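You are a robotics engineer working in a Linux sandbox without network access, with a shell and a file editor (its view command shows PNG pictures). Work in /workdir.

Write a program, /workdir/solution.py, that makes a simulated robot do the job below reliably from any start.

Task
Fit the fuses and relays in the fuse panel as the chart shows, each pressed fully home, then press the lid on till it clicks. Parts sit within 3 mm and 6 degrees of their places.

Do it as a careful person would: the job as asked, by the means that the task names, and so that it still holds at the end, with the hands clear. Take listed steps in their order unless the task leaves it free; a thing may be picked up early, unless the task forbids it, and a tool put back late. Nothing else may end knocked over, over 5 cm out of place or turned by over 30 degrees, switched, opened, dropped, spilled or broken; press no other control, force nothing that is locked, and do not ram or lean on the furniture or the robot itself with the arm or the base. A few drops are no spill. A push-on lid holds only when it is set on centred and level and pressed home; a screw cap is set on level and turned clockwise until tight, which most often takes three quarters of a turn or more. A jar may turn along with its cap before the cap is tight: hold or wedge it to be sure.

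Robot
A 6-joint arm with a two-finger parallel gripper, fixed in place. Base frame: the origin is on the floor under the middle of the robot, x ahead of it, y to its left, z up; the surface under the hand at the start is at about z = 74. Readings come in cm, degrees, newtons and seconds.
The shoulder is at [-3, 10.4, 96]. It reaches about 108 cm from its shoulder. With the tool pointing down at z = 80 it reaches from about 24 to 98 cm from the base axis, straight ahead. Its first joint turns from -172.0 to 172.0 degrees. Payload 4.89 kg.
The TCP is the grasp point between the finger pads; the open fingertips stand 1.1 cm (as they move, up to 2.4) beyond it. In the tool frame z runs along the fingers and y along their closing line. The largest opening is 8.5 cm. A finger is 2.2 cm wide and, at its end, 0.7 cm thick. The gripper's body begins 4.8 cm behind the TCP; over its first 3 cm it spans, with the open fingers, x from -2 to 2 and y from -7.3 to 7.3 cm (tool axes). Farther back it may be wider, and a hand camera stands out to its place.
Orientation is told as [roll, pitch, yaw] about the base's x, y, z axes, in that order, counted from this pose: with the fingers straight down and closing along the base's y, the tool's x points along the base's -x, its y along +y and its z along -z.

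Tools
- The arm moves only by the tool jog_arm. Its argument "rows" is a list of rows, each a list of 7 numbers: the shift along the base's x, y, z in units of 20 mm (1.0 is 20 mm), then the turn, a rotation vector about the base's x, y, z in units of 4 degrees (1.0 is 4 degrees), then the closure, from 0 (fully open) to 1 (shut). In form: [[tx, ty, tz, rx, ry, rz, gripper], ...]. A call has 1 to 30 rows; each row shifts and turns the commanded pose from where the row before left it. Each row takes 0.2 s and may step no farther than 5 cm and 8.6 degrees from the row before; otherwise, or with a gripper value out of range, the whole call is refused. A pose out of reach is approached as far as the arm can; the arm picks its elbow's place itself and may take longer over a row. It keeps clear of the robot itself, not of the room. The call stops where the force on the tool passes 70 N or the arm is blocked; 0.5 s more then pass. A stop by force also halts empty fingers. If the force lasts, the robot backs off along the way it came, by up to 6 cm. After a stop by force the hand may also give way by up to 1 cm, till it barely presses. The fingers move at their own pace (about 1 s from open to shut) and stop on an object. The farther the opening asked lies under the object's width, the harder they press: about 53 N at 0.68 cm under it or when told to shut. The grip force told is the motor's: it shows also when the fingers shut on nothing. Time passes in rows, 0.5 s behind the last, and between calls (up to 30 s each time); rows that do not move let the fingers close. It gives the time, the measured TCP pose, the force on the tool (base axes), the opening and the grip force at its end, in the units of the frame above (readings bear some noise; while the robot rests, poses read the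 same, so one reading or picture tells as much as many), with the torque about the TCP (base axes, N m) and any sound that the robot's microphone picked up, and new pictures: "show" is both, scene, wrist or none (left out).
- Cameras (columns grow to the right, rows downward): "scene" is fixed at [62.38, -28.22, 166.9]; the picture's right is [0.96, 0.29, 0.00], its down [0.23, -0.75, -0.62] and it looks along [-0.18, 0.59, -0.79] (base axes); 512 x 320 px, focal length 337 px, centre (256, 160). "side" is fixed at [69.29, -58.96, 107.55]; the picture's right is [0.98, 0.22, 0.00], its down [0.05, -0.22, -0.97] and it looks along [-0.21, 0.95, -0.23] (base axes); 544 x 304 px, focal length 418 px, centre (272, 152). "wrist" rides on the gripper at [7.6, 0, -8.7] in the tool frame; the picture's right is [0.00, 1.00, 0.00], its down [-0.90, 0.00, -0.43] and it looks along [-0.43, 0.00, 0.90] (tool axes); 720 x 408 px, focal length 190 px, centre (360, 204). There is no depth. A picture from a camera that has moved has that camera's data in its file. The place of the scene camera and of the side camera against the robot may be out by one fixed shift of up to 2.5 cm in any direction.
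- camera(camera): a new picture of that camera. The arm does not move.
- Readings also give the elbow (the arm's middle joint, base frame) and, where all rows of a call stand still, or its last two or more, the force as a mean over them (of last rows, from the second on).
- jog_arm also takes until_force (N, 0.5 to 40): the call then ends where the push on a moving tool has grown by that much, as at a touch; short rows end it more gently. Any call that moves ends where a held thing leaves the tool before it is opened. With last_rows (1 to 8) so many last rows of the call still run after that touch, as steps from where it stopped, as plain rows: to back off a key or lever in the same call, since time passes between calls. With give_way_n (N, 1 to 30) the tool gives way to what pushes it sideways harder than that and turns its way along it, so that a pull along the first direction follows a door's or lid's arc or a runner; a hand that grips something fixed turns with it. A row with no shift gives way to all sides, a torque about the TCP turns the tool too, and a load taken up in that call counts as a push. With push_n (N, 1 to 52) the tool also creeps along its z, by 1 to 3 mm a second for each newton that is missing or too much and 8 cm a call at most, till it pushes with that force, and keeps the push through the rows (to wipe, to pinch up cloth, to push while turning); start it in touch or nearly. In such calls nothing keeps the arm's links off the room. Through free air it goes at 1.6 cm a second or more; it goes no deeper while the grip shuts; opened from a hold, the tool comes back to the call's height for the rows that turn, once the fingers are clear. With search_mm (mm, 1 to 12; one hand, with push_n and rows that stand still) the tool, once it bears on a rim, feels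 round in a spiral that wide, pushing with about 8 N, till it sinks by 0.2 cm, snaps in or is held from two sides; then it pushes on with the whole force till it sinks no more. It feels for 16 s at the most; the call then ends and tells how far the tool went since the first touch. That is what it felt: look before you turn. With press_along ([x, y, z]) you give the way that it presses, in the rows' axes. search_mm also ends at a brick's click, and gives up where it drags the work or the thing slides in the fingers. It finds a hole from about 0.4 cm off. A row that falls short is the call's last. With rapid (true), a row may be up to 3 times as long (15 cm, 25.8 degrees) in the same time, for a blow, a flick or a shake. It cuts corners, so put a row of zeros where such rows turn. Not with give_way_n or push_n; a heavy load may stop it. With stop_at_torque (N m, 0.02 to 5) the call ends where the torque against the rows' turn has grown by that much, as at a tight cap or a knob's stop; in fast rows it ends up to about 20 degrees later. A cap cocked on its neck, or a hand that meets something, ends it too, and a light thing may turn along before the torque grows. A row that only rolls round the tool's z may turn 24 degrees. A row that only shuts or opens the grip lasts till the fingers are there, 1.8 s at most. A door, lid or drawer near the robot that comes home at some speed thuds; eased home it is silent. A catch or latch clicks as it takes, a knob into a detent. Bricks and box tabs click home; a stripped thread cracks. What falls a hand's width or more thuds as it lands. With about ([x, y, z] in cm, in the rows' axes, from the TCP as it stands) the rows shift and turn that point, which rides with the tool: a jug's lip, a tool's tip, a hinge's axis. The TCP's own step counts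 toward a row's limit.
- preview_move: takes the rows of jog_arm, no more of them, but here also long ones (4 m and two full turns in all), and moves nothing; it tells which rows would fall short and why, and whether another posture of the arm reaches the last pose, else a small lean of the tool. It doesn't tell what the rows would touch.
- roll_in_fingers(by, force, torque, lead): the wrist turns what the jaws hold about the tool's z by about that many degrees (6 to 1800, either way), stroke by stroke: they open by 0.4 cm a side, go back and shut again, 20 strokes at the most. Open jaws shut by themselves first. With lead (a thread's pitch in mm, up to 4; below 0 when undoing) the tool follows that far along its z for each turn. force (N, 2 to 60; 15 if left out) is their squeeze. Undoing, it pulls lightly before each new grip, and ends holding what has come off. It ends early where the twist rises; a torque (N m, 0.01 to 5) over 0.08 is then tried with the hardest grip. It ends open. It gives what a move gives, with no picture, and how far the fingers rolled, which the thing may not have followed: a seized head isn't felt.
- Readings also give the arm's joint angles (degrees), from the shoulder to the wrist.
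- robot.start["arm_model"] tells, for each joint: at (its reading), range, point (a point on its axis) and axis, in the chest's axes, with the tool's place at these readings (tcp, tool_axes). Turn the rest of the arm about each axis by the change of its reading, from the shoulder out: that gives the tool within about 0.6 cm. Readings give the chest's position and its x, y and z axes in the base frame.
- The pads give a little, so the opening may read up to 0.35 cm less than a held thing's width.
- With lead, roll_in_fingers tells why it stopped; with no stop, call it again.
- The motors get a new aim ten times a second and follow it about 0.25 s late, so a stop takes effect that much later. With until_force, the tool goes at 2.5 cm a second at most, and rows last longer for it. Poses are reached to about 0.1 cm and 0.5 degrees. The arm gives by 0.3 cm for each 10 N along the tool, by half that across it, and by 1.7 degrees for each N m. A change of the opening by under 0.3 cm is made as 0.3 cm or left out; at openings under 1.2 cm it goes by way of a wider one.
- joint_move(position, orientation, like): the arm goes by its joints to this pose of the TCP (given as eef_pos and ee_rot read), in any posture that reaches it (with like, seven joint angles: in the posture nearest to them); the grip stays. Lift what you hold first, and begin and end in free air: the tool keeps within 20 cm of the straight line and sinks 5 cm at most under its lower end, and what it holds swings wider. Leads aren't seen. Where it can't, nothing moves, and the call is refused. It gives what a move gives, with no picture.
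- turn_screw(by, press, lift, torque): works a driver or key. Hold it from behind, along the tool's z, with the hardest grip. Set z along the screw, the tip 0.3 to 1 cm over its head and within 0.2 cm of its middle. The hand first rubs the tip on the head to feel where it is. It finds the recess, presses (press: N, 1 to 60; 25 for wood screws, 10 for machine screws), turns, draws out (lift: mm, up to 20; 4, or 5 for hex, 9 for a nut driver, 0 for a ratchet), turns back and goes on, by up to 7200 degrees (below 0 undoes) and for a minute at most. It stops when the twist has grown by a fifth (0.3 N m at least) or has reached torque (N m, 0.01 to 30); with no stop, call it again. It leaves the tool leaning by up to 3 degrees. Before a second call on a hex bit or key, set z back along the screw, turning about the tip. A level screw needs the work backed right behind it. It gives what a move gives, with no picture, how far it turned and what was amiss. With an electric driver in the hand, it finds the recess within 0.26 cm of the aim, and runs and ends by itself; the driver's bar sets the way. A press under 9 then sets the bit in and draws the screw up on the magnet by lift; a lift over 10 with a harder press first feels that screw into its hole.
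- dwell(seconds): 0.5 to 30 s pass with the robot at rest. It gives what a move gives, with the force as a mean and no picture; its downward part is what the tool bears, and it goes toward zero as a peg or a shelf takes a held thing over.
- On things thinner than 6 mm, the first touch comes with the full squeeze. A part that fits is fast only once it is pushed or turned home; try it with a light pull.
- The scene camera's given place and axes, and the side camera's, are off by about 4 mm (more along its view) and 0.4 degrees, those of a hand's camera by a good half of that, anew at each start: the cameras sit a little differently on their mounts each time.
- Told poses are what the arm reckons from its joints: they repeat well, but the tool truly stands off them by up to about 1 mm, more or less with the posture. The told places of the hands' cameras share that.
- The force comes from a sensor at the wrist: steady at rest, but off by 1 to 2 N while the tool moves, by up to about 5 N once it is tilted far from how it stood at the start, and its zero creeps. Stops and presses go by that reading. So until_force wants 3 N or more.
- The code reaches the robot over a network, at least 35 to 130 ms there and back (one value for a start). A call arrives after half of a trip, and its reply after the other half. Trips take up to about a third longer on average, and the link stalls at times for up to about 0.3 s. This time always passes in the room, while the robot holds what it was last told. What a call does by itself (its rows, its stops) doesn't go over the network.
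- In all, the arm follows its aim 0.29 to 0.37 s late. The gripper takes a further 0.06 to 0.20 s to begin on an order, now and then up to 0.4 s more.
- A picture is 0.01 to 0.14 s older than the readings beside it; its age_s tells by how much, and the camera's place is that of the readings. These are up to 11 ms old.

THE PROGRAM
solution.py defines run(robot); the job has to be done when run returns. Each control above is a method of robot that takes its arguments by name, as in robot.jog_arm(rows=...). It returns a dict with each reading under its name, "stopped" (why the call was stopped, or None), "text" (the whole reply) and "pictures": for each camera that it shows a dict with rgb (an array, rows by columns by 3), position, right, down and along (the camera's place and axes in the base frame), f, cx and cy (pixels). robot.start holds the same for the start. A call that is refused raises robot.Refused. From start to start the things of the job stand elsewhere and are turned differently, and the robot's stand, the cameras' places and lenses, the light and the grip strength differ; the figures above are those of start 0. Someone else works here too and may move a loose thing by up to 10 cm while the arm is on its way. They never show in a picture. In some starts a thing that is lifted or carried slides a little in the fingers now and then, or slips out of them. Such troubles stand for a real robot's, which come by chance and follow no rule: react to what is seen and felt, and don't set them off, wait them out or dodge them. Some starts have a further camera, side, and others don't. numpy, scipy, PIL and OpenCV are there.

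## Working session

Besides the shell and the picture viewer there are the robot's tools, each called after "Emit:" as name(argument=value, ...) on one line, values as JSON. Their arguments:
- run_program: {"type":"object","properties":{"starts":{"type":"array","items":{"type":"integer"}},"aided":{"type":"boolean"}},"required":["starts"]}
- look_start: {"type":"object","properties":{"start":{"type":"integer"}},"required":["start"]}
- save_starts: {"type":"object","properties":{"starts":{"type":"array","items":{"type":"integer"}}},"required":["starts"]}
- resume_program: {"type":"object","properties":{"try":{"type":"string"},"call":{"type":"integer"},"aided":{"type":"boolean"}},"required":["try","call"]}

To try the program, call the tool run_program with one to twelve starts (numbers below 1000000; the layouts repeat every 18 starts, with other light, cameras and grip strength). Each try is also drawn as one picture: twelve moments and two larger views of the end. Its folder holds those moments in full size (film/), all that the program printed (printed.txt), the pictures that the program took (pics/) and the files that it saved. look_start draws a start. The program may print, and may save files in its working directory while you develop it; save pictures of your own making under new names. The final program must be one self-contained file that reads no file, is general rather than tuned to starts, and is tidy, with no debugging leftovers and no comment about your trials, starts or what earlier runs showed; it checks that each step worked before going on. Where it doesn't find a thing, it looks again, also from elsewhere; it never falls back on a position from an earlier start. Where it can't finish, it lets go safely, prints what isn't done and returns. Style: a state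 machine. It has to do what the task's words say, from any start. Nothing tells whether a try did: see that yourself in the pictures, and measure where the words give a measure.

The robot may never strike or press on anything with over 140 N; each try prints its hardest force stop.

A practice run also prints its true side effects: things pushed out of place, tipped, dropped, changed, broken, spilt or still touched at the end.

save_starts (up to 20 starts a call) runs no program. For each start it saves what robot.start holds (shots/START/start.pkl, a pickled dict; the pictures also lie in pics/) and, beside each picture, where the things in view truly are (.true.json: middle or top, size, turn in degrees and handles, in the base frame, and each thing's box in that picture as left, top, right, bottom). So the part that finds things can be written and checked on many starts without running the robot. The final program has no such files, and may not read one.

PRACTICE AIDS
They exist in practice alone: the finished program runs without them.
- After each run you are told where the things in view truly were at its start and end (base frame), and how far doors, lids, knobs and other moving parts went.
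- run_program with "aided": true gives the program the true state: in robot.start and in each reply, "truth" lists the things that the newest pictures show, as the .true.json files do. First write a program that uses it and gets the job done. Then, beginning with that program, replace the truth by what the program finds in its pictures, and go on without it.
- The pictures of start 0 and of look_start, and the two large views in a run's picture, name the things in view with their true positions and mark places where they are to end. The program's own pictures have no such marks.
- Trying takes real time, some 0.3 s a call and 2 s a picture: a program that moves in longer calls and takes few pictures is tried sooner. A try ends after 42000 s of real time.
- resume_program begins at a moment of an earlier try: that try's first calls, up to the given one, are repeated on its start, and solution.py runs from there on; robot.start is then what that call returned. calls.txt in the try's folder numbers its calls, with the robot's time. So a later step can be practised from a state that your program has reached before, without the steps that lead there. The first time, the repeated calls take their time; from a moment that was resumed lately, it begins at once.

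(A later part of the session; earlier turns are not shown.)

```bash
cd /workdir; sed -n 286,358p src/70_job.py; cat src/55_scene.py src/60_looking.py
```

```text
        self.arm.opening = FULL_GAP
        for yaw in (-40, 40):
            views.append(self.look_at(part.middle, 18, yaw + 25 * (part.setbacks % 3), -12))
            self.track_lid(views[-1])
            if (len(views) > 1 or part.shape is FUSE and not part.setbacks) and self.refit(views):
                return self.take
        return self.search

    def search(self):
        """The part is not where it was: look for it round about."""
        scene, part = self.scene, self.part
        self.arm.opening = FULL_GAP
        part.setbacks += 1
        middle = part.middle * (1, 1, 0) + scene.table * Z
        views = [self.look_at(middle, 25, yaw + 20 * (part.setbacks % 3), -5) for yaw in (60, 0, -80)]
        self.track_lid(views[-1])
        for T, sure in find_parts(part.shape, part.colour, views, middle, 18, (0, RACK_TOP, SOCKET_TOP, LID_TOP),
                                  scene.things(part), 1):
            self.note("search", sure, apply(inverse(scene.panel) @ T, part.shape.middle))
            if (sure > 0.45 and part.setbacks < 8 and scene.is_possible(part.shape, T)
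                    and scene.is_new(apply(T, part.shape.middle), part)):
                part.pose = T
                return self.choose
        scene.forget(part)
        return self.choose

    def plans(self):
        """What may be done with the part, as (next state, grasp), the most useful first."""
        arm, scene, part = self.arm, self.scene, self.part
        if part.pose[2, 2] > 0.7:
            part.pose, clear = keyed(part.pose, self.part_views) if part.shape is RELAY else (part.pose, 1)
            self.note("key", clear)
            if clear > 0.3:
                for grasp in grasps(part, arm, scene, (1,) if part.shape is FUSE else (0, 1), suits_fitting(part.shape)):
                    if self.free_place(grasp, socket_places(scene, part)) is not None:
                        yield self.insert, grasp
        places = standing_places(arm, scene, part)
        for grasp in grasps(part, arm, scene, (0, 1), suits_standing(part.shape)):
            if self.free_place(grasp, places) is not None:
                yield self.stand, grasp
        places = lying_places(arm, scene, part)
        for skews in ((0,), (-28, -15, 15, 28)) + ((-40, 40),) * (part.setbacks > 2):
            for grasp in grasps(part, arm, scene, (0, 1, 2), lambda tool: 0, skews):
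                worth_trying = grasp.merit > 0 or part.setbacks > 4 or not self.on_table
                if worth_trying and self.free_place(grasp.squared(grasp.tool), places) is not None:
                    yield self.lay, grasp

    def take(self):
        """Hover over the part, look once more, then grip it."""
        arm, part = self.arm, self.part
        if part.setbacks % 6 == 5 and self.on_table:
            part.setbacks += 1
            return self.drag
        for looks in range(4):
            purpose, grasp = next(self.plans(), (None, None))
            if grasp is None:
                part.setbacks += 1
                return self.drag if len(self.part_views) > 1 else self.choose
            hover = shift(*-APPROACH * grasp.way_in(part.pose)) @ part.pose @ grasp.tool
            distance, angle = gap_between(arm.pose, hover)
            self.travel(hover, grasp.opening)
            if looks == 3 or (looks and distance < 1.5 and angle < 15):
                break
            if not self.refit(self.part_views[-2:] + [arm.picture()]):
                part.setbacks += 1
                return self.choose
        self.note("grasp", purpose.__name__, grasp.axis, grasp.opening, grasp.merit, angle_between((part.pose @ grasp.tool)[:3, 2], -Z))
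        return purpose if self.close_on(grasp) else self.choose

    def drag(self):
        """The part cannot be taken where it lies: slide it to a handier place with the fingertips."""
        arm, part = self.arm, self.part
        touch, stroke = next(drags(part, arm, self.scene), (None, None))

# ---------------------------------------------------------------------------------------------
# What is known of the scene
# ---------------------------------------------------------------------------------------------

TABLE_ABOUT = 74.0


@dataclass(eq=False)
class Part:
    """A loose thing: a fuse, a relay or the lid. It counts as seen once a close look has borne it out."""
    shape: Shape
    colour: str
    pose: np.ndarray
    seen: bool = False
    socket: int = None
    taken_from: list = field(default_factory=list)
    setbacks: int = 0

    @property
    def moves(self):
        return len(self.taken_from)

    @property
    def name(self):
        return f"{self.colour} {NAMES[self.shape]}"

    @property
    def middle(self):
        return apply(self.pose, self.shape.middle)


class Scene:
    def __init__(self):
        self.table = TABLE_ABOUT
        self.panel = self.chart = self.lid = None
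        self.parts, self.mistaken = [], []
        self.bumps = Boxes()
        self.wanted = [None] * len(SOCKETS)

    def seat(self, socket):
        """The pose of a part that is home in this socket."""
        _, x, y = SOCKETS[socket]
        return self.panel @ shift(x, y, SOCKET_FLOOR)

    def socket_at(self, T):
        return min(range(len(SOCKETS)), key=lambda socket: gap_between(self.seat(socket), T)[0])

    def open_sockets(self, colour=None):
        filled = [part.socket for part in self.parts]
        return [k for k, wanted in enumerate(self.wanted) if k not in filled and colour in (None, wanted)]

    def lacking(self, colour):
        """How many parts of this colour are still to be found."""
        return self.wanted.count(colour) - sum(part.colour == colour for part in self.parts)

    def is_new(self, place, without=None):
        """Whether no known part lies at this place."""
        return all(np.linalg.norm(place - part.middle) > 1.2 for part in self.parts if part is not without)

    def is_possible(self, shape, T):
        """Whether a part in this pose would be clear of the robot, the fixtures and the fitted parts."""
        middle = apply(T, shape.middle)
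        fitted = [part.shape.solid.at(part.pose) for part in self.parts if part.socket is not None]
        return np.hypot(*middle[:2]) > NEAREST and sum(fitted, self.fixtures()).distance(middle)[0] > shape.size.min() / 4

    def forget(self, part):
        self.parts.remove(part)
        self.mistaken.append(part)

    def fixtures(self):
        boxes = PANEL.solid.at(self.panel)
        for rack, relative in RACKS_ON_PANEL.items():
            boxes += rack.solid.at(self.panel @ relative)
        if self.chart is not None:
            boxes += CHART.solid.at(self.chart, 0.8) + CHART_LEG.at(self.chart @ inverse(CHART_FACE), 0.8)
        return boxes

    def loose_things(self, without=None):
        boxes = Boxes()
        for part in self.parts + [self.lid]:
            if part is not None and part is not without:
                boxes += part.shape.solid.at(part.pose, 0.3 if part is self.lid else 0.0)
        return boxes

    def things(self, without=None):
        """Everything that stands on the table, but for one part."""
        return self.fixtures() + self.loose_things(without)

    def obstacles(self, without=None):
        return self.things(without) + self.bumps + Boxes.of((-200, 200, -200, 200, self.table - 50, self.table))

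# ---------------------------------------------------------------------------------------------
# Choosing where to look from
# ---------------------------------------------------------------------------------------------

SIGHT = turn(Y, -14)[:3, :3] @ Z
VIEW_CHANGES = sorted(itertools.product(range(-180, 180, 20), (0, 12, 24, 36, 48), (0, 3, 6, 10, 16)),
                      key=lambda change: abs(change[0]) / 30 + change[1] / 16 + change[2] / 4)


def viewpoints(arm, scene, target, distance, yaw, pitch=0.0):
    """Free poses from which the hand camera sees the target, those most like the wish first."""
    obstacles, body = scene.obstacles(), hand_boxes(arm.gap) + arm.load
    tipping = cross(unit((target - arm.kinematics.base) * (1, 1, 0)), Z)
    for more_yaw, lean, farther in VIEW_CHANGES:
        axes = (turn(tipping, lean) @ tool_pose(None, 0, pitch, yaw + more_yaw))[:3, :3]
        T = pose(axes, target - axes @ ((distance + farther) * SIGHT + arm.lens.mount[:3, 3]))
        if arm.room(T, body, obstacles) > 1.2:
            yield T


def look_from(arm, scene, poses):
    """A picture from the first of these poses that the arm gets to."""
    for T in itertools.islice(poses, 12):
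        try:
            arm.travel(T, scene.obstacles(), scene.table)
            return arm.picture()
        except Blocked:
            continue
    raise Blocked("no place to look from")
```

```bash
cd /workdir; cat src/47_parts.py src/50_arm.py
```

```text
# ---------------------------------------------------------------------------------------------
# Finding the fuses and relays
# ---------------------------------------------------------------------------------------------

def resting_turns(shape):
    """The ways that a part may lie, lean or stand."""
    leans = [np.eye(4)] + [turn(axis, angle) for axis in (X, Y) for angle in (-22, 22)]
    lying = [yaw @ lean @ turn(X, 90) for yaw in yaws(0, 360, 15) for lean in leans]
    if shape is FUSE:
        upright = [np.eye(4), turn(X, 180), turn(Y, 90), turn(Y, -90)]
        return lying + [yaw @ way for yaw in yaws(0, 180, 15) for way in upright]
    upright = leans + [turn(X, 180)] + [turn((1, y, 0), angle) for y in (-1, 1) for angle in (-32, 32)]
    return lying + [yaw @ way for yaw in yaws(0, 90, 15) for way in upright]


RESTING_TURNS = {shape: resting_turns(shape) for shape in (FUSE, RELAY)}


def colour_spots(shape, colour, views, middle, screens, reach, step=0.4):
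    """Places level with middle where the views show a patch of this colour, the clearest first."""
    steps = np.arange(-reach, reach, step)
    places = middle + np.stack(np.meshgrid(steps, steps, [0.7 * shape.size[1]]), -1)[:, :, 0]
    total = weight = 0
    for view in views:
        like, shows = view.evidence(colour, places, screens)
        inner, outer = ((round(size / step) | 1,) * 2 for size in (1.8, 7.5))
        patch = cv2.blur(like * shows, inner) - cv2.blur(like * shows, outer)
        trust = cv2.blur(shows, inner) ** 2 * np.linalg.norm(places - view.eye, axis=2) ** -3.0
        total, weight = total + patch * trust, weight + trust
    score = cv2.GaussianBlur(np.float32(total / (weight + 50 ** -3.0)), (0, 0), 0.4 / step)
    peaks = (score == cv2.dilate(score, np.ones((round(4 / step) | 1,) * 2, np.uint8))) & (score > 0.15)
    return places[peaks][np.argsort(-score[peaks])]


def silhouette_scores(shape, colour, views, turns, places, screens):
    """For each turn and place of a part's middle, how well its body and pins cover their colours.

    Of a white body only the faces that look up are sure to stand out.
    """
    spacing, scores = 0.28, 0
    disc = grid(np.zeros(3), 3.0, spacing)
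    middle = places.mean(0)
    screens = screens.above(middle[2] + 0.4 * shape.size[1])
    for view in views:
        sight = unit(middle - view.eye)
        first = unit(cross(sight, view.camera[:3, 0]))
        offsets = disc @ np.array([first, cross(sight, first), sight])
        body, clear, pins = [], [], []
        for T in turns:
            solid = shape.blocks.at(shift(*middle) @ T @ shift(*-shape.middle))
            body.append(solid[:1].hide(view.eye, middle + offsets, 2))
            clear.append(upper_faces(solid).hide(view.eye, middle + offsets, 2) if colour == "white" else body[-1])
            pins.append(solid[1:].hide(view.eye, middle + offsets, 2) & ~body[-1])
        like, shows = view.evidence(colour, places[:, None] + offsets, screens)
        metal, _ = view.evidence("white", places[:, None] + offsets, screens)
        if colour == "white":
            metal = 0.8 * metal
        for area, worth in ((clear, like - 0.45), (np.greater(body, clear), 0.5 * like - 0.03), (pins, metal - 0.35)):
            scores += np.float32(area) @ (worth * shows).T
    return scores * spacing ** 2 / (0.55 * shape.size[0] * shape.size[2] * len(views))


def upper_faces(boxes):
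    """The faces of the first box that look up, as thin boxes."""
    axes, middle, half = boxes.axes[0], boxes.middle[0], boxes.half[0]
    ups = [k for k in range(3) if abs(axes[2, k]) > 0.55]
    return Boxes([axes] * len(ups), [middle + np.sign(axes[2, k]) * half[k] * axes[:, k] for k in ups],
                 [half * (np.arange(3) != k) for k in ups])


def buried(shape, places, screens):
    """How deep a part with its middle at these places would at least be in the screens."""
    return np.maximum(0.35 * shape.size.min() - screens.distance(places), 0)


def fit_part(shape, colour, views, spot, table, screens, hint=None, reach=1.2, tries=30):
    """The pose of a part near this spot, and how sure that is (about 1 for a clear match)."""
    turns = RESTING_TURNS[shape]
    below = screens[[screens[k:k + 1].hide(spot + 30 * Z, spot[None])[0] for k in range(len(screens))]]
    top = below.corners()[..., 2].max(initial=table) + shape.pin_length + shape.size[2] / 2 + 0.3
    heights = np.arange(table + shape.size[1] / 2, max(top, spot[2] + 0.5), 0.35)
    places = np.vstack([grid((spot[0], spot[1], z), reach, 0.3) for z in heights])
    scores = silhouette_scores(shape, colour, views, turns, places, screens)
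    depths = np.array([-shape.solid.at(T @ shift(*-shape.middle)).corners()[..., 2].min() for T in turns])
    aloft = places[:, 2] - depths[:, None] - table
    scores -= 2 * np.maximum(-aloft - 0.15, 0) + 0.03 * abs(aloft) + 0.5 * buried(shape, places, screens)

    def fitted(guess, spread):
        fit = fit_edges(shape, guess, views, spread, screens, reaches=(5, 3))
        solid = shape.solid.at(fit.pose)
        hanging = max(0, min(lowest(solid) - table, solid.clearance(screens)) - 0.4)
        odd = 0.3 * hanging + 0.2 * buried(shape, solid.middle[0], screens)[0] + 0.1 * (fit.pose[2, 2] < -0.7)
        return fit.pose, sureness(shape, colour, fit, views, screens) - odd

    guesses = []
    best = (None, -np.inf) if hint is None else fitted(hint, (0.3, 0.3, 0.2, 3, 3, 5))
    for k in np.argsort(-scores.max(1)):
        T = shift(*places[scores[k].argmax()]) @ turns[k] @ shift(*-shape.middle)
        if all(shape.mismatch(T, other) > 20 for other in guesses):
            guesses.append(T)
            best = max(best, fitted(T, (0.4, 0.4, 0.3, 10, 10, 10)), key=lambda pair: pair[1])
            if len(guesses) >= (5 if best[1] > 0.88 else tries):
                break
    return settle(shape, colour, *best, views, table, screens)


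def settle(shape, colour, T, sure, views, table, screens):
    """The part's pose set square on a face (and on the table, unless it is propped), if the views allow that."""
    axis, solid = np.argmax(abs(T[2, :3])), shape.solid.at(T)
    propped, sunk = solid.clearance(screens) < 0.35, max(0, table - lowest(solid))
    square = align(T[:3, axis] * np.sign(T[2, axis]), Z, apply(T, shape.middle)) @ T
    aloft = lowest(shape.solid.at(square)) - table
    grounded = aloft < 0.25 or not propped
    if grounded:
        sight = views[-1].eye - square[:3, 3]
        square = shift(*-aloft * sight / sight[2]) @ square
    spread = (0.3, 0.3, 0.01 if grounded else 0.2, 0.05, 0.05, 4)
    fit = fit_edges(shape, square, views, spread, screens, reaches=(5, 3))
    settled = sureness(shape, colour, fit, views, screens)
    return (fit.pose, settled) if settled > sure - 0.4 * sunk - (0.05 if propped else 0.15) else (T, sure - 0.4 * sunk)


def sureness(shape, colour, fit, views, screens):
    """How well the edges and the colours in the views bear out a part's pose (about 1 at best)."""
    cover = silhouette_scores(shape, colour, views, [pose(fit.pose[:3, :3])],
                              apply(fit.pose, shape.middle)[None], screens)[0, 0]
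    return 0.7 * fit.support() + 0.3 * min(cover, 1.5)


def best_views(views, spot, screens, count=3):
    """The nearest views that show all of a part at this spot."""
    ring = spot + level_points((-1.2, 0, 1.2), (-1.2, 0, 1.2), 0.3)
    merit = [view.shows(ring, screens.above(spot[2] + 0.4), 12).mean() ** 2 / np.linalg.norm(view.eye - spot)
             for view in views]
    return [views[k] for k in np.argsort(merit)[::-1][:count] if merit[k] > 0.005]


def find_parts(shape, colour, views, middle, reach, levels, screens, count):
    """Likely parts of one kind within reach of a place on the table, as (pose, sureness), the surest first.

    Levels above 0 look for parts that lie on top of the screens. On the table itself, the screens are left
    out of the search for a black or white part, as they are black or white too.
    """
    found = []
    for level in levels:
        tall = screens.above(middle[2] + level + 0.7 * shape.size[1]) if level or colour in HUES else screens
        spots = colour_spots(shape, colour, views, middle + level * Z, tall, reach)
        if level:
            spots = spots[screens.distance(spots) < 0.7 * shape.size[1] + 0.8]
        for spot in spots[:count + (8 if level else 4)]:
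            near = best_views(views, spot, screens)
            if near:
                found.append(fit_part(shape, colour, near, spot, middle[2], screens, reach=1.8 if level else 1.2, tries=10))
    return sorted(found, key=lambda pair: -pair[1])


def onto_dots(colour, T, view):
    """A held fuse's pose shifted onto the two bare test dots on its head, and how clear they are (0 to 1).

    Shifts that the fuse's own weight could not have made count for less.
    """
    hue = cv2.cvtColor(np.float32([[(HUES[colour][0], 1, 1)]]), cv2.COLOR_HSV2RGB)[0, 0]
    tint = cv2.GaussianBlur(np.float32(view.lens.balanced(view.rgb) @ unit(hue - hue.mean())), (0, 0), 0.6)
    probes = apply(T, TEST_DOTS[:, None] + 0.3 * np.array([0 * X, X, -X, Y, -Y]))
    x, y, z = (steps.ravel() for steps in np.meshgrid(
        np.arange(-1.2, 1.21, 0.04), (-0.06, 0, 0.06), np.arange(-0.8, 1.5, 0.05)))
    slides = np.c_[x, y, z] @ view.tool[:3, :3].T
    values = view.sample(tint, view.project(slides[:, None] + probes.reshape(-1, 3))).reshape(-1, 2, 5)
    ring = np.sort(values[..., 1:], axis=2)
    dips = ((ring[..., :2].mean(2) - values[..., 0]) / (abs(ring).mean(2) + 15)).min(1)
    slope = abs(view.tool[2, 0] / view.tool[2, 2])
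    astray = np.maximum(abs(x) - slope * np.maximum(z, 0), 0) + np.maximum(-z, 0)
    best = np.argmax(dips - 0.04 * np.hypot(x, z) - 0.3 * astray)
    return shift(*slides[best]) @ T, dips[best]


def fit_held(shape, colour, guess, view):
    """The pose of a part in the fingers, which may have slid down from the guess; and how sure that is."""
    def fitted(start, spread, reaches, bonus=0.0):
        fit = fit_edges(shape, start, [view], spread, axes=view.tool[:3, :3], reaches=reaches)
        return fit.pose, sureness(shape, colour, fit, [view], Boxes()) + bonus

    fits = []
    if shape is FUSE and guess[:3, 2] @ unit(view.eye - guess[:3, 3]) > 0.6:
        start, clear = onto_dots(colour, guess, view)
        fits.append(fitted(start, (0.06, 0.04, 0.08, 0.2, 0.2, 0.2), (), 0.1))
        if clear > 0.1 and fits[0][1] > 0.5:
            return fits[0]
    fits.append(fitted(guess, (0.1, 0.04, 0.1, 0.3, 0.2, 0.3), (4, 3), 0.12))
    closing = view.tool[:3, 1]
    for slide in (0, 0.4, 0.8):
        start = shift(*slide * (closing[2] * closing - Z)) @ guess
        fits += [fitted(start, (0.3, 0.04, 0.3, 0.3, 0.2, 0.3), (8, 4), 0.08),
                 fitted(start, (0.3, 0.06, 0.3, 2, 8, 2), (8, 4))]
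    return max(fits, key=lambda pair: pair[1])


def keyed(T, views):
    """A relay's pose turned so that its head reads from -y, and how clear that is (over 0.3 is clear).

    The name fills the back half of the head; the front half has a blank strip and a thin line.
    """
    ink = 0
    steps = np.linspace(-1.1, 1.1, 23)
    for view in views:
        face = apply(T, np.stack(np.meshgrid(steps, steps, [RELAY.size[2]]), -1)[:, :, 0])
        facing = unit(view.eye - face[11, 11]) @ T[:3, 2]
        if facing > 0.5 and view.shows(face).all():
            colours = view.sample(view.rgb, view.project(face))
            plain = np.median(np.vstack([colours[0], colours[-1], colours[:, 0], colours[:, -1]]), 0)
            ink = ink + facing * np.linalg.norm(colours - plain, axis=2)
    if np.isscalar(ink):
        return T, 0.0
    rows = [np.rot90(ink, k)[:, 3:-3].mean(1) for k in range(4)]
    scores = [(row[13:18].mean() - row[7:11].mean()) / (ink.mean() + 1) for row in rows]
    return T @ RELAY.alike[np.argmax(scores)], max(scores) - sorted(scores)[-2]

# ---------------------------------------------------------------------------------------------
# The arm
# ---------------------------------------------------------------------------------------------

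TRAVEL_HEIGHT = 9.0
LINK_RADIUS = 5.2
NEAREST = 28.0


class Blocked(Exception):
    """A move found no free way, or was stopped before its end."""


def tool_pose(place, roll, pitch, yaw):
    axes = turn(Z, yaw) @ turn(Y, pitch) @ turn(X, roll)
    return pose(axes[:3, :3] * (-1, 1, -1), place)


def line(A, B, step=4.0):
    """Poses from A (left out) straight to B, one for each row of a move."""
    distance, angle = gap_between(A, B)
    count = int(max(1, np.ceil(distance / step), np.ceil(angle / 7.5)))
    return [blend(A, B, (k + 1) / count) for k in range(count)]


class Kinematics:
    """The arm's geometry in closed form, with the elbow up and the wrist as at the start."""

    def __init__(self, start):
        model = start["arm_model"]
        points, axes = np.array(model["point"]), np.array(model["axis"])
        self.base = points[0] + start["chest position"]
        self.upper = np.linalg.norm(np.cross(points[3] - points[1], axes[1]))
        self.fore = np.linalg.norm(np.cross(points[4] - points[3], axes[1]))
        self.side = (points[5] - points[0]) @ axes[1]
        self.wrist = abs((points[6] - points[5]) @ axes[5])
        self.hand = (model["tcp"] - points[5]) @ axes[6]
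        self.limits = np.array(model["range"])[[1, 3, 4, 6]] + (7, -7)

    def wrist_axes(self, place, along):
        """The wrist's centre and the axes of its first two joints, for a tool that points along."""
        centre = place - self.hand * along
        out = centre - self.base
        heading = np.arctan2(out[1], out[0]) - np.arcsin(min(1, self.side / np.hypot(*out[:2])))
        sideways = np.array([-np.sin(heading), np.cos(heading), 0])
        return centre, sideways, unit(cross(along, sideways))

    def spin(self, T):
        """The angle of the last joint."""
        ahead = self.wrist_axes(T[:3, 3], T[:3, 2])[2]
        return bearing((-ahead @ T[:3, 0], ahead @ T[:3, 1]))

    def links(self, T):
        """Points along the forearm and the wrist, or None if the pose is out of reach."""
        centre, sideways, ahead = self.wrist_axes(T[:3, 3], T[:3, 2])
        bend = centre - self.wrist * ahead
        end = bend - self.side * sideways
        outward = cross(sideways, Z)
        out, up = (end - self.base) @ outward, end[2] - self.base[2]
        cosine = (out ** 2 + up ** 2 - self.upper ** 2 - self.fore ** 2) / (2 * self.upper * self.fore)
        if abs(cosine) > 0.975 or out < 12 or np.hypot(*T[:2, 3]) < NEAREST:
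            return None
        elbow = np.arccos(cosine)
        shoulder = np.arctan2(out, up) - np.arctan2(self.fore * np.sin(elbow), self.upper + self.fore * cosine)
        pitch = np.arctan2(ahead[2], ahead @ outward)
        joints = np.r_[np.degrees([shoulder, elbow, shoulder + elbow + pitch]), self.spin(T)]
        if (joints < self.limits[:, 0]).any() or (joints > self.limits[:, 1]).any():
            return None
        joint = self.base + self.upper * (np.sin(shoulder) * outward + np.cos(shoulder) * Z)
        spans = ((joint, end, 11), (end - 3 * sideways, bend, 5), (bend - 3 * ahead, centre, 5),
                 (centre - 3 * T[:3, 2], centre + 3 * T[:3, 2], 3))
        return np.vstack([np.linspace(a, b, count) for a, b, count in spans])

    def swing(self, A, B):
        """Poses from A (left out) to B round the base, with the last joint inside its range."""
        def stance(T):
            out = T[:3, 3] - self.base
            return np.r_[np.arctan2(out[1], out[0]), np.hypot(*out[:2]), out[2], T[:3, 2], self.spin(T)]

        def pose_of(values):
            heading, radius, height, *along, spin = values
            place, along = self.base + (radius * np.cos(heading), radius * np.sin(heading), height), unit(along)
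            x = -turn(along, spin)[:3, :3] @ self.wrist_axes(place, along)[2]
            return pose(np.transpose([x, cross(along, x), along]), place)

        first, last = stance(A), stance(B)
        count = max(len(line(A, B)), int(abs(last[-1] - first[-1]) / 7.5))
        while True:
            poses = [pose_of(values) for values in np.linspace(first, last, count + 1)]
            distance, angle = np.max([gap_between(*pair) for pair in zip(poses, poses[1:])], axis=0)
            if distance < 4.6 and angle < 8.2:
                return poses[1:]
            count += 1 + count // 8


class Arm:
    """Moves the hand along checked ways and keeps its latest readings.

    pose is where the tool is measured to be, aim is where it was last sent.
    """

    def __init__(self, robot):
        self.robot = robot
        self.kinematics, self.lens = Kinematics(robot.start), Lens(robot.start)
        self.opening, self.load, self.sounds = FULL_GAP, Boxes(), ""
        self.read(robot.start)
        self.aim = self.pose

    def read(self, reply):
        self.pose = tool_pose(reply["eef_pos"], *reply["ee_rot"])
        self.gap, self.stopped = reply["finger_gap"], reply["stopped"]
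        self.force = np.array(reply.get("mean force", reply["contact_force"]))
        self.sounds += "".join(row for row in reply["text"].splitlines() if row.startswith("heard"))

    @property
    def clicked(self):
        return "snap" in self.sounds or "click" in self.sounds

    def follow(self, poses, rest=2, **options):
        """Go through the poses, one to a row, then rest. False if the move was stopped."""
        closure = float(np.clip(1 - self.opening / FULL_GAP, 0, 1))
        poses = [self.aim] + poses + (poses[-1:] or [self.aim]) * rest
        rows = [np.r_[(B - A)[:3, 3] / 2, rotation_between(A, B) / 4, closure].tolist()
                for A, B in zip(poses, poses[1:])]
        for first in range(0, len(rows), 30):
            self.aim = self.pose
            self.read(self.robot.jog_arm(rows=rows[first:first + 30], **options))
            if self.stopped:
                break
        distance, angle = gap_between(poses[-1], self.pose)
        self.aim = self.pose if self.stopped or distance > 0.4 or angle > 1.5 else blend(poses[-1], self.pose, 0.25)
        return not self.stopped

    def move(self, goal, step=4.0):
        if not self.follow(line(self.aim, goal, step)):
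            raise Blocked(self.stopped)

    def rise(self, height, step=1.0):
        self.move(shift(z=height) @ self.aim, step)

    def feel(self, goal, step, force):
        """Go straight toward the goal until the push grows by this force. True at a touch."""
        return not self.follow(line(self.aim, goal, step), rest=0, until_force=force)

    def seek(self, force, width):
        """Press straight down, feeling round in a spiral for the way in."""
        self.follow([], rest=3, push_n=force, search_mm=10 * width, press_along=[0, 0, -1])
        self.aim = self.pose

    def grip(self, opening):
        self.opening = opening
        self.follow([], rest=1)

    def picture(self):
        return View(self.lens, self.robot.camera(camera="wrist")["pictures"]["wrist"], self.gap)

    def room(self, T, body, obstacles):
        """How far the arm and this body on the tool keep from the obstacles (below 0 if too near)."""
        links = self.kinematics.links(T)
        if links is None:
            return -np.inf
        return min(obstacles.distance(links).min() - LINK_RADIUS, body.at(T).clearance(obstacles))

    def route(self, goal, body, obstacles, floor):
        """A free way to the goal: up, across at a safe height (drawn in if need be) and down."""
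        def raised(T, height, inward=0):
            rise = max(0, floor + height - lowest(body.at(T)))
            return shift(*(rise * Z - inward * unit((T[:3, 3] - self.kinematics.base) * (1, 1, 0)))) @ T

        def free(poses, need):
            return all(self.room(T, body, obstacles) > need for T in poses)

        at_start = min(0.3, self.room(self.aim, body, obstacles) - 0.3)
        at_goal = min(0.3, self.room(goal, body, obstacles) - 0.1)
        distance, angle = gap_between(self.aim, goal)
        if distance < 5 and angle < 20 and free(line(self.aim, goal, 1.0), min(at_start, at_goal)):
            return line(self.aim, goal, 2.0)
        over_start = raised(self.aim, TRAVEL_HEIGHT - 2)
        leaving = line(self.aim, over_start, 3.0)
        overs = (raised(goal, TRAVEL_HEIGHT - 2, inward) for inward in (0, 2, 4))
        over_goal = next((T for T in overs if free([T] + line(T, goal, 1.5), at_goal)), None)
        if over_goal is not None:
            for inward, height in itertools.product((0, 4, 12, 24), TRAVEL_HEIGHT + np.array([0, 6, 14, 22])):
                A, B = raised(self.aim, height, inward), raised(goal, height, inward)
                up, across, down = line(over_start, A), self.kinematics.swing(A, B), line(B, over_goal)
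                if free(across[1:-1], 0.8) and free(down, at_goal) and (at_start == -np.inf or free(up, at_start)):
                    return leaving + up + across + [B] + down + line(over_goal, goal, 2.0)
        raise Blocked("no free way")

    def travel(self, goal, obstacles, floor, opening=None):
        """Go to the goal clear of the obstacles; floor is the table's height."""
        widest = self.gap if opening is None else max(self.gap, opening)
        way = self.route(goal, hand_boxes(widest) + finger_boxes(opening or self.gap) + self.load, obstacles, floor)
        self.opening = opening or self.opening
        if not self.follow(way):
            raise Blocked(self.stopped)
        if 0.4 < gap_between(self.pose, goal)[0] < 2.5:
            self.move(goal, 1.0)
        distance, angle = gap_between(self.pose, goal)
        if distance > 0.6 or angle > 2:
            raise Blocked("the arm fell short")
        if opening and abs(self.gap - opening) > 0.3:
            self.grip(opening)
```

```bash
cd /workdir; cat src/30_models.py; cat src/65_planning.py
```

```text
# ---------------------------------------------------------------------------------------------
# Models of the things and of the hand
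# ---------------------------------------------------------------------------------------------

def block(x, y, half_x, half_y, low, high):
    return x - half_x, x + half_x, y - half_y, y + half_y, low, high


def rim(x, y, half_x, half_y, z):
    """The four edges of a level rectangle."""
    ring = [(x + i * half_x, y + j * half_y, z) for i, j in ((-1, -1), (1, -1), (1, 1), (-1, 1))]
    return list(zip(ring, ring[1:] + ring[:1]))


def outline(x, y, half_x, half_y, low, high):
    """The twelve edges of a block."""
    bottom, top = rim(x, y, half_x, half_y, low), rim(x, y, half_x, half_y, high)
    return bottom + top + [(a[0], b[0]) for a, b in zip(bottom, top)]


class Shape:
    """A thing's solid boxes, and points along the edges that show in a picture."""

    def __init__(self, solids, edges, spacing):
        self.solid = Boxes.of(*solids)
        self.middle = self.solid.middle[0]
        points, ways = [], []
        for a, b in np.array(edges, float):
            length = np.linalg.norm(b - a) - 0.24
            count = int(np.ceil(length / spacing)) if length > 0.04 else 0
            for k in range(count):
                points.append(a + unit(b - a) * (0.12 + length * (k + 0.5) / count))
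                ways.append(unit(b - a))
        self.points, self.ways = np.array(points), np.array(ways)


class PartShape(Shape):
    """A fuse or relay: z runs from the pins to the head, and is 0 where they leave the body."""

    def __init__(self, size, pins, pin_length, folds, dots=()):
        self.size, self.pin_length = np.array(size), pin_length
        self.alike = [turn(Z, 360 * k / folds) for k in range(folds)]
        bevel = 0.025
        edges = outline(0, 0, size[0] / 2 - bevel, size[1] / 2 - bevel, bevel, size[2] - bevel)
        for x, y, half_x, half_y in pins:
            across = np.array([half_x, 0, 0] if half_x > half_y else [0, half_y, 0])
            root, end = np.array([x, y, 0]), np.array([x, y, -pin_length])
            edges += [(root - across, end - across), (root + across, end + across),
                      (end - across, end + across)]
        for x, y, z in dots:
            edges += 3 * rim(x, y, 0.15, 0.15, z)
        solids = [block(0, 0, size[0] / 2, size[1] / 2, 0, size[2])]
        super().__init__(solids + [block(*pin, -pin_length, 0) for pin in pins], edges, 0.2)
        self.blocks = Boxes.of(*solids, *(block(x, y, max(half_x, 0.15), max(half_y, 0.15), -pin_length, 0)
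                                          for x, y, half_x, half_y in pins))

    def mismatch(self, A, B):
        """The angle between two poses of the part, where turns that look alike count as the same."""
        return min(gap_between(A @ way, B)[1] for way in self.alike)


TEST_DOTS = np.array([(-1.0, 0, 2.16), (1.0, 0, 2.16)])
FUSE = PartShape((2.92, 0.89, 2.16), [(-0.82, 0, 0.4, 0.04), (0.82, 0, 0.4, 0.04)], 1.27, 2, TEST_DOTS)
RELAY = PartShape((2.8, 2.8, 2.6), [(-0.84, 0, 0.04, 0.315), (0.84, 0, 0.04, 0.315),
                                    (0, -0.84, 0.04, 0.315), (0, 0.84, 0.315, 0.04)], 1.15, 4)
COLOURS = {FUSE: ("red", "orange", "yellow", "green", "blue"),
           RELAY: ("black", "brown", "purple", "white")}

# The panel's frame: x to the right and y to the back as seen from its front, z 0 on the table.
SOCKET_TOP, SOCKET_FLOOR, DECK, LID_SEAT, LEDGE = 4.73, 4.35, 2.9, 2.35, 2.05
SOCKETS = ([(FUSE, (i - 2.5) * 3.6, y) for y in (-4.6, -1.0) for i in range(6)]
           + [(RELAY, (i - 1.5) * 5.4, 3.6) for i in range(4)])
SOCKET_HALF = {FUSE: (1.75, 0.8), RELAY: (1.75, 1.75)}
TERMINALS = [block(x, 8.6, 0.7, 1.5, 0.5, 2.0) for x in (-4, 0)]
PANEL = Shape(
    [block(0, 0, 14.5, 7.5, 0, 0.6), block(0, 0, 12.14, 7.16, 0.6, LEDGE),
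     block(0, 0, 11.7, 6.72, LEDGE, DECK)]
    + [block(0, y, 10.75, 0.8, DECK, SOCKET_TOP) for y in (-4.6, -1.0)]
    + [block(x, y, 1.75, 1.75, DECK, SOCKET_TOP) for shape, x, y in SOCKETS if shape is RELAY]
    + [block(x, y, 0.75, 0.75, 0.6, 1.4) for x in (-13.2, 13.2) for y in (-6.5, 6.5)] + TERMINALS,
    [edge for shape, x, y in SOCKETS if shape is RELAY for edge in rim(x, y, 1.75, 1.75, SOCKET_TOP)]
    + rim(0, -4.6, 10.75, 0.8, SOCKET_TOP) + rim(0, -1.0, 10.75, 0.8, SOCKET_TOP)
    + rim(0, 0, 11.7, 6.72, DECK) + rim(0, 0, 12.14, 7.16, LEDGE), 0.35)

RACK_TOP = 1.7
RACK_SLOTS = [(i * 3.8, j * 3.4) for j in (-1.5, -0.5, 0.5, 1.5) for i in (-1, 0, 1)]
FUSE_RACK = Shape(
    [block(0, 0, 5.96, 6.45, 0, RACK_TOP), block(0, 0, 5.98, 8.5, 0, 0.3)]
    + [block(0, y, 0.75, 0.75, 0.3, 1.1) for y in (-7.5, 7.5)],
    [edge for x, y in RACK_SLOTS for edge in rim(x, y, 1.3, 0.125, RACK_TOP)]
    + rim(0, 0, 5.96, 6.45, RACK_TOP), 0.35)
RELAY_RACK = Shape(
    [block(0, 0, 9.78, 2.2, 0, 1.6), block(0, 0, 11.8, 2.22, 0, 0.3)]
    + [block(x, 0, 0.75, 0.75, 0.3, 1.1) for x in (-10.8, 10.8)],
    [edge for i in range(4) for edge in rim((i - 1.5) * 4.8, 0, 1.02, 1.24, 1.6)]
    + rim(0, 0, 9.78, 2.2, 1.6), 0.4)
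RACKS_ON_PANEL = {FUSE_RACK: shift(25.0), RELAY_RACK: shift(-28.0, -4.5)}

LID_TOP, RIB_TOP, RIB_SIZE = 5.35, 7.0, (6.3, 1.2)
LID = Shape([block(0, 0, 12.1, 7.1, 0, LID_TOP), block(0, 0, 3.15, 0.5, LID_TOP, RIB_TOP)],
            outline(0, 0, 12.08, 7.09, 0, LID_TOP) + outline(0, 0, 3.13, 0.48, LID_TOP, RIB_TOP), 0.5)

# The chart's frame: x to the right and y up its face from the middle of its lower edge.
CHART_FACE = shift(z=0.42) @ turn(X, 60)
CHART_CELLS = ([((i - 2.5) * 6.04, y, 2.63, 1.7) for y in (8.57, 14.12) for i in range(6)]
               + [((i - 1.5) * 8.98, 21.19, 3.53, 3.22) for i in range(4)])
CHART = Shape([block(0, 15, 21, 15, -0.5, 0)],
              rim(0, 15.03, 21.03, 15.03, 0) + [e for cell in CHART_CELLS for e in rim(*cell, 0)], 1.0)
CHART_LEG = Boxes.of(block(0, 10.5, 21, 9, 0, 2), block(0, 14, 21, 5.5, 0, 14))

NAMES = {FUSE: "fuse", RELAY: "relay", LID: "lid"}
FULL_GAP = 8.5


def tip_length(gap):
    """How far the fingertips stand beyond the TCP: the linkage swings them forward as they shut."""
    return np.sqrt(5.749 ** 2 - (gap / 2 - 0.57) ** 2) - 3.36


def finger_boxes(gap):
    tip, side = tip_length(gap), gap / 2
    elbow = 5.9 + 1.45 * np.sqrt(gap / FULL_GAP)
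    parts = [((-1.1, 1.1, side, side + 0.75, tip - 3.75, tip), 0.0),
             ((-0.7, 0.7, side + 0.75, side + 1.45, tip - 3.9, tip - 0.6), 0.0),
             ((-1.45, 1.45, side + 0.1, side + 3.3, tip - 5.6, tip - 3.75), 0.2),
             ((-2.0, 2.0, side + 0.1, elbow, -9.6, tip - 5.6), 0.4)]
    boxes = Boxes.of(*(span for span, _ in parts), margin=[margin for _, margin in parts])
    return boxes + boxes.at(turn(Z, 180))


PALM = Boxes.of((-2.0, 2.0, -4.2, 4.2, -10, -4.8), (-3.75, 3.75, -3.75, 3.75, -20, -9.8),
                (-5.7, -3.3, -1.7, 1.7, -12.4, -8.2), margin=0.5)
CAMERA_HOUSING = Boxes.of((-1.3, 1.3, -1.5, 1.5, -2.6, 0.1), (-5.0, -1.3, -0.6, 0.6, -2.4, -1.2),
                          margin=0.6).at(shift(7.6, 0, -8.7) @ turn(Y, -25.4))


def hand_boxes(gap):
    return finger_boxes(gap) + PALM + CAMERA_HOUSING


# ---------------------------------------------------------------------------------------------
# Planning grasps and places
# ---------------------------------------------------------------------------------------------

FINGER_ROOM = 0.1
APPROACH = 3.5
RELEASE = 0.8
SHUT = 0.01


@dataclass
class Grasp:
    """A way to hold a part, told in the part's frame.

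    The pads close along one of its axes on a width, with middle halfway between them.
    """
    tool: np.ndarray
    axis: int
    middle: np.ndarray
    width: float
    opening: float
    merit: float = 0.0

    def way_in(self, T):
        """The direction from which the fingers come: downward, but along their pads."""
        closing = (T @ self.tool)[:3, 1]
        return unit(closing[2] * closing - Z)

    def squared(self, tool):
        """This grasp made from that tool pose, once the pads have squared and centred the part."""
        tool = align(tool[:3, 1], np.eye(3)[self.axis] * np.sign(tool[self.axis, 1]), self.middle) @ tool
        return replace(self, tool=tool @ shift(y=apply(inverse(tool), self.middle)[1]))


def pad_spans(shape, axis):
    """Where the pads close along this axis of a part: (width, points of the gripped face)."""
    low, high = np.array([-shape.size[0] / 2, -shape.size[1] / 2, 0]), shape.size * (0.5, 0.5, 1)
    if axis == 2:
        low[2] = -shape.pin_length
    lines = [np.arange(a + 0.05, b, 0.1) if k != axis else [(a + b) / 2] for k, (a, b) in enumerate(zip(low, high))]
    return high[axis] - low[axis], np.array(list(itertools.product(*lines)))


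def grasps(part, arm, scene, axes, suits, skews=(0,)):
    """Ways to take a part between opposite faces, the best first.

    suits(tool) rates a tool pose in the part's frame for what is to follow (None if it will not do).
    """
    obstacles, near = scene.obstacles(part), scene.things(part)
    near = near[[near[k:k + 1].distance(part.middle)[0] < 12 for k in range(len(near))]]
    found = []
    for axis, skew in itertools.product(axes, skews):
        width, face = pad_spans(part.shape, axis)
        closing = np.eye(3)[axis]
        T = shift(*part.middle) @ turn(Z, skew) @ shift(*-part.middle) @ part.pose
        for angle, side in itertools.product(range(0, 360, 10), (1, -1)):
            along = turn(closing, angle)[:3, :3] @ (-Z if axis != 2 else Y)
            frame = pose(np.transpose([cross(side * closing, along), side * closing, along]), face.mean(0))
            slant = angle_between(T[:3, :3] @ along, -Z)
            if slant > (25 if skew or axis == 2 else 62) or arm.kinematics.links(T @ frame @ shift(z=-tip_length(width))) is None:
                continue
            spread = width + abs(np.sin(np.radians(skew))) * 2.5
            merit, tool, opening = place_pads(T, frame, apply(inverse(frame), face), spread, near, scene.table, suits)
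            if tool is not None:
                merit -= (0.3 * (slant / 45) ** 2 + abs(skew) / 40 + 0.5 * (axis == 2)
                          + min(gap_between(arm.pose, T @ frame)[1], 30) / 150
                          + abs(arm.kinematics.spin(T @ frame)) / 600)
                found.append(Grasp(inverse(part.pose) @ T @ tool, axis, face.mean(0), width, opening, merit))
    for grasp in sorted(found, key=lambda grasp: -grasp.merit):
        if has_room(arm, part.pose, grasp, obstacles):
            yield grasp


def place_pads(T, frame, face, width, near, table, suits):
    """The best (merit, tool pose, opening) for fingers that point along the frame's z at this face."""
    best, down = (-np.inf, None, None), -(T @ frame)[2, 2]
    reach = np.ptp(face[:, 0]) / 2 + 0.3
    for spare, offset in itertools.product((1.2, 0.75, 0.5), np.arange(-1.8, 1.81, 0.2)):
        if abs(offset) > reach:
            continue
        fingers = finger_boxes(width + spare)
        level = frame @ shift(offset, 0, -tip_length(width))
        deepest = (lowest((fingers + finger_boxes(width)).at(T @ level)) - table - FINGER_ROOM) / down
        under = face[abs(face[:, 0] - offset) < 1.1, 2]
        for depth in np.arange(min(deepest, face[:, 2].min() + 1.8), face[:, 2].min(), -0.12):
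            area = 0.01 * np.count_nonzero(under < depth)
            merit = np.log(min(area, 3) + 1e-6) + 0.6 * spare - 0.05 * abs(offset)
            if area < 0.3 or merit < best[0]:
                break
            tool = level @ shift(z=depth)
            bonus = suits(tool)
            if bonus is not None and fingers.at(T @ tool).clearance(near, 0.3) > FINGER_ROOM:
                if merit + bonus > best[0]:
                    best = merit + bonus, tool, width + spare
                break
    return best


def drags(part, arm, scene):
    """Ways to slide a part to a handier place with the fingertips on it, as (tool pose, stroke), the best first."""
    things, obstacles = scene.things(part), scene.obstacles(part)
    solid, body = part.shape.solid.at(part.pose), hand_boxes(SHUT)
    top = np.r_[part.middle[:2], solid.corners()[..., 2].max()]
    outward, tight = bearing(top - arm.kinematics.base), min(0.1, solid.clearance(things) - 0.1)
    shares = np.linspace(0, 1, 8)

    def handiness(stroke):
        radius = np.linalg.norm((top + stroke - arm.kinematics.base)[:2])
        return min(things.distance(top + stroke)[0], 7) - max(0, radius - 80) / 2 - np.linalg.norm(stroke) / 8

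    def free(T, steps):
        return all(arm.room(shift(*step) @ T, body, obstacles) > 0.5 * FINGER_ROOM for step in steps)

    touches = [tool_pose(top, 0, -lean, outward + yaw) @ shift(-1.1 * (lean > 0), 0, -tip_length(SHUT)) @ turn(Z, flip)
               for lean in (0, 20, 32, 40, 48) for yaw in (0, 15, -15, 30, -30, 45, -45, 90) for flip in (180, 0)]
    touches = [T for T in touches if abs(arm.kinematics.spin(T)) < 160 and free(T, np.outer((-0.2, 1.5, APPROACH), Z))]
    strokes = [apply(turn(Z, heading), length * X) for heading in range(0, 360, 15) for length in (4, 8, 14)]
    for stroke in sorted(strokes, key=handiness, reverse=True):
        if handiness(stroke) > handiness(0 * X) - 1.5 and all(
                solid.at(shift(*share * stroke)).clearance(things) > tight for share in shares):
            yield from ((T, stroke) for T in touches if free(T, np.outer(shares, stroke)))


def lid_grasps():
    """Ways to take the lid by its rib, the most upright first."""
    for lean, axis in sorted(itertools.product(range(-32, 33, 8), (1, 0)), key=lambda way: abs(way[0]) - 18 * way[1]):
        width, closing = RIB_SIZE[axis], np.eye(3)[axis]
        tips = shift(z=LID_TOP + 0.25 + 1.1 * abs(np.sin(np.radians(lean)))) @ turn(closing, lean)
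        for y in (closing, -closing):
            tool = tips @ pose(np.transpose([cross(y, -Z), y, -Z])) @ shift(z=-tip_length(width))
            yield Grasp(tool, axis, RIB_TOP * Z, width, min(width + 2.5, FULL_GAP))


def has_room(arm, T, grasp, obstacles):
    """Whether the hand can come in to, or go down with, a part at this pose."""
    body, back = hand_boxes(grasp.opening), -grasp.way_in(T)
    return all(arm.room(shift(*way * back) @ T @ grasp.tool, body, obstacles) > 0.5 * FINGER_ROOM
               for way in (0, 0.8, 2, APPROACH, APPROACH + 2))


def free_place(arm, scene, part, grasp, places):
    """The first of these poses at which the hand can put the part down (None if there is none)."""
    obstacles = scene.obstacles(part)
    letting_go = replace(grasp, opening=grasp.width + RELEASE)
    for T in places:
        hand = T @ grasp.tool
        if (hand[2, 2] < -0.45 and abs(arm.kinematics.spin(hand)) < 160
                and has_room(arm, shift(z=0.1) @ T, letting_go, obstacles)):
            return T


def way_out(scene, part):
    """The sidestep that frees a part from under the panel's terminals before it is lifted."""
    terminals = Boxes.of(*TERMINALS).at(scene.panel)
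    for step in np.arange(0, 3.5, 0.4):
        out = step * scene.panel[:3, 1]
        if all(part.shape.solid.at(shift(*out + up * Z) @ part.pose).clearance(terminals) > 0.15 for up in (0.5, 1, 1.5)):
            return out
    return np.zeros(3)


def suits_standing(shape):
    """Rates grasps with which a part can be stood on its pins, the camera above it."""
    fingers = finger_boxes(shape.size[0])[[0, 1, 4, 5]]
    floor = -0.25 if shape is FUSE else 0.4 - shape.pin_length

    def rate(tool):
        slant = angle_between(tool[:3, 2], -Z)
        if slant < 58 and tool[2, 0] > -0.2 and lowest(fingers.at(tool)) > floor:
            return -0.3 * (slant / 45) ** 2
    return rate


def suits_fitting(shape):
    """Rates grasps from the head's end that leave the part free to go into its socket."""
    def rate(tool):
        if tool[2, 2] < -0.999 and tool[2, 3] - tip_length(abs(tool[:3, 1]) @ shape.size) > 0.7:
            return -0.3 * np.hypot(*tool[:2, 3])
    return rate


def free_spots(arm, scene, part):
    """Places on the table in front of the panel, the roomiest and handiest first."""
    spots = apply(scene.panel, level_points(np.arange(-32, 33, 2.0), np.arange(-25, -11, 2.0), 0))
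    room = scene.obstacles(part)[:-1].distance(spots + 0.5 * Z)
    radius = np.linalg.norm((spots - arm.kinematics.base)[:, :2], axis=1)
    merit = np.minimum(room, 7) - abs(radius - 62) / 6 - np.linalg.norm(spots - part.middle, axis=1) / 25
    for place in part.taken_from[2:]:
        merit -= 3 * (np.linalg.norm(spots - place, axis=1) < 8)
    chosen = []
    for k in np.argsort(-merit):
        if room[k] > 3 and len(chosen) < 8 and all(np.linalg.norm(spots[k] - other) > 5 for other in chosen):
            chosen.append(spots[k])
    return chosen


def standing_places(arm, scene, part):
    """Poses in which a part stands on its pins: a fuse in the rack, a relay on the table."""
    if part.shape is RELAY:
        return [shift(*spot + RELAY.pin_length * Z) @ turn(Z, bearing(spot - arm.kinematics.base) + yaw) @ way
                for spot in free_spots(arm, scene, part) for yaw in (0, 30, -30) for way in RELAY.alike]
    slots = [scene.panel @ RACKS_ON_PANEL[FUSE_RACK] @ shift(x, y, RACK_TOP + 0.35) for x, y in RACK_SLOTS]
    others = scene.loose_things(part)
    return [T @ way for T in np.roll(slots, -part.setbacks, axis=0) if others.distance(T[:3, 3])[0] > 2.5
            for way in FUSE.alike]


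def lying_places(arm, scene, part):
    """Poses in which a part lies with its pins away from the robot and room for a slanted hand at its head.

    A fuse lies flat, or failing that on its narrow side.
    """
    shape, obstacles = part.shape, scene.obstacles(part)
    body, spots = hand_boxes(shape.size[0] + 1.2), []
    for spot, yaw in itertools.product(free_spots(arm, scene, part), (0, 35, -35, 70, -70)):
        heading = bearing(spot - arm.kinematics.base) + yaw
        hand = tool_pose(spot + 1.4 * Z, 0, -45, heading) @ shift(z=-2.3)
        if all(arm.room(shift(z=up) @ hand, body, obstacles) > 0.1 for up in (0, APPROACH, TRAVEL_HEIGHT)):
            spots.append(shift(*spot) @ turn(Z, heading - 90))
    sides = ((0, shape.size[1]), (90, shape.size[0])) if shape is FUSE else ((0, shape.size[1]),)
    return [T @ shift(z=height / 2) @ turn(X, 90) @ shift(*-shape.middle) @ turn(Z, roll) @ way
            for roll, height in sides for T in spots for way in shape.alike]


def socket_places(scene, part):
    """The seats that are open to a part; a fuse fits either way round."""
    ways = FUSE.alike if part.shape is FUSE else [np.eye(4)]
    return [scene.seat(socket) @ way for socket in scene.open_sockets(part.colour) for way in ways]
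```

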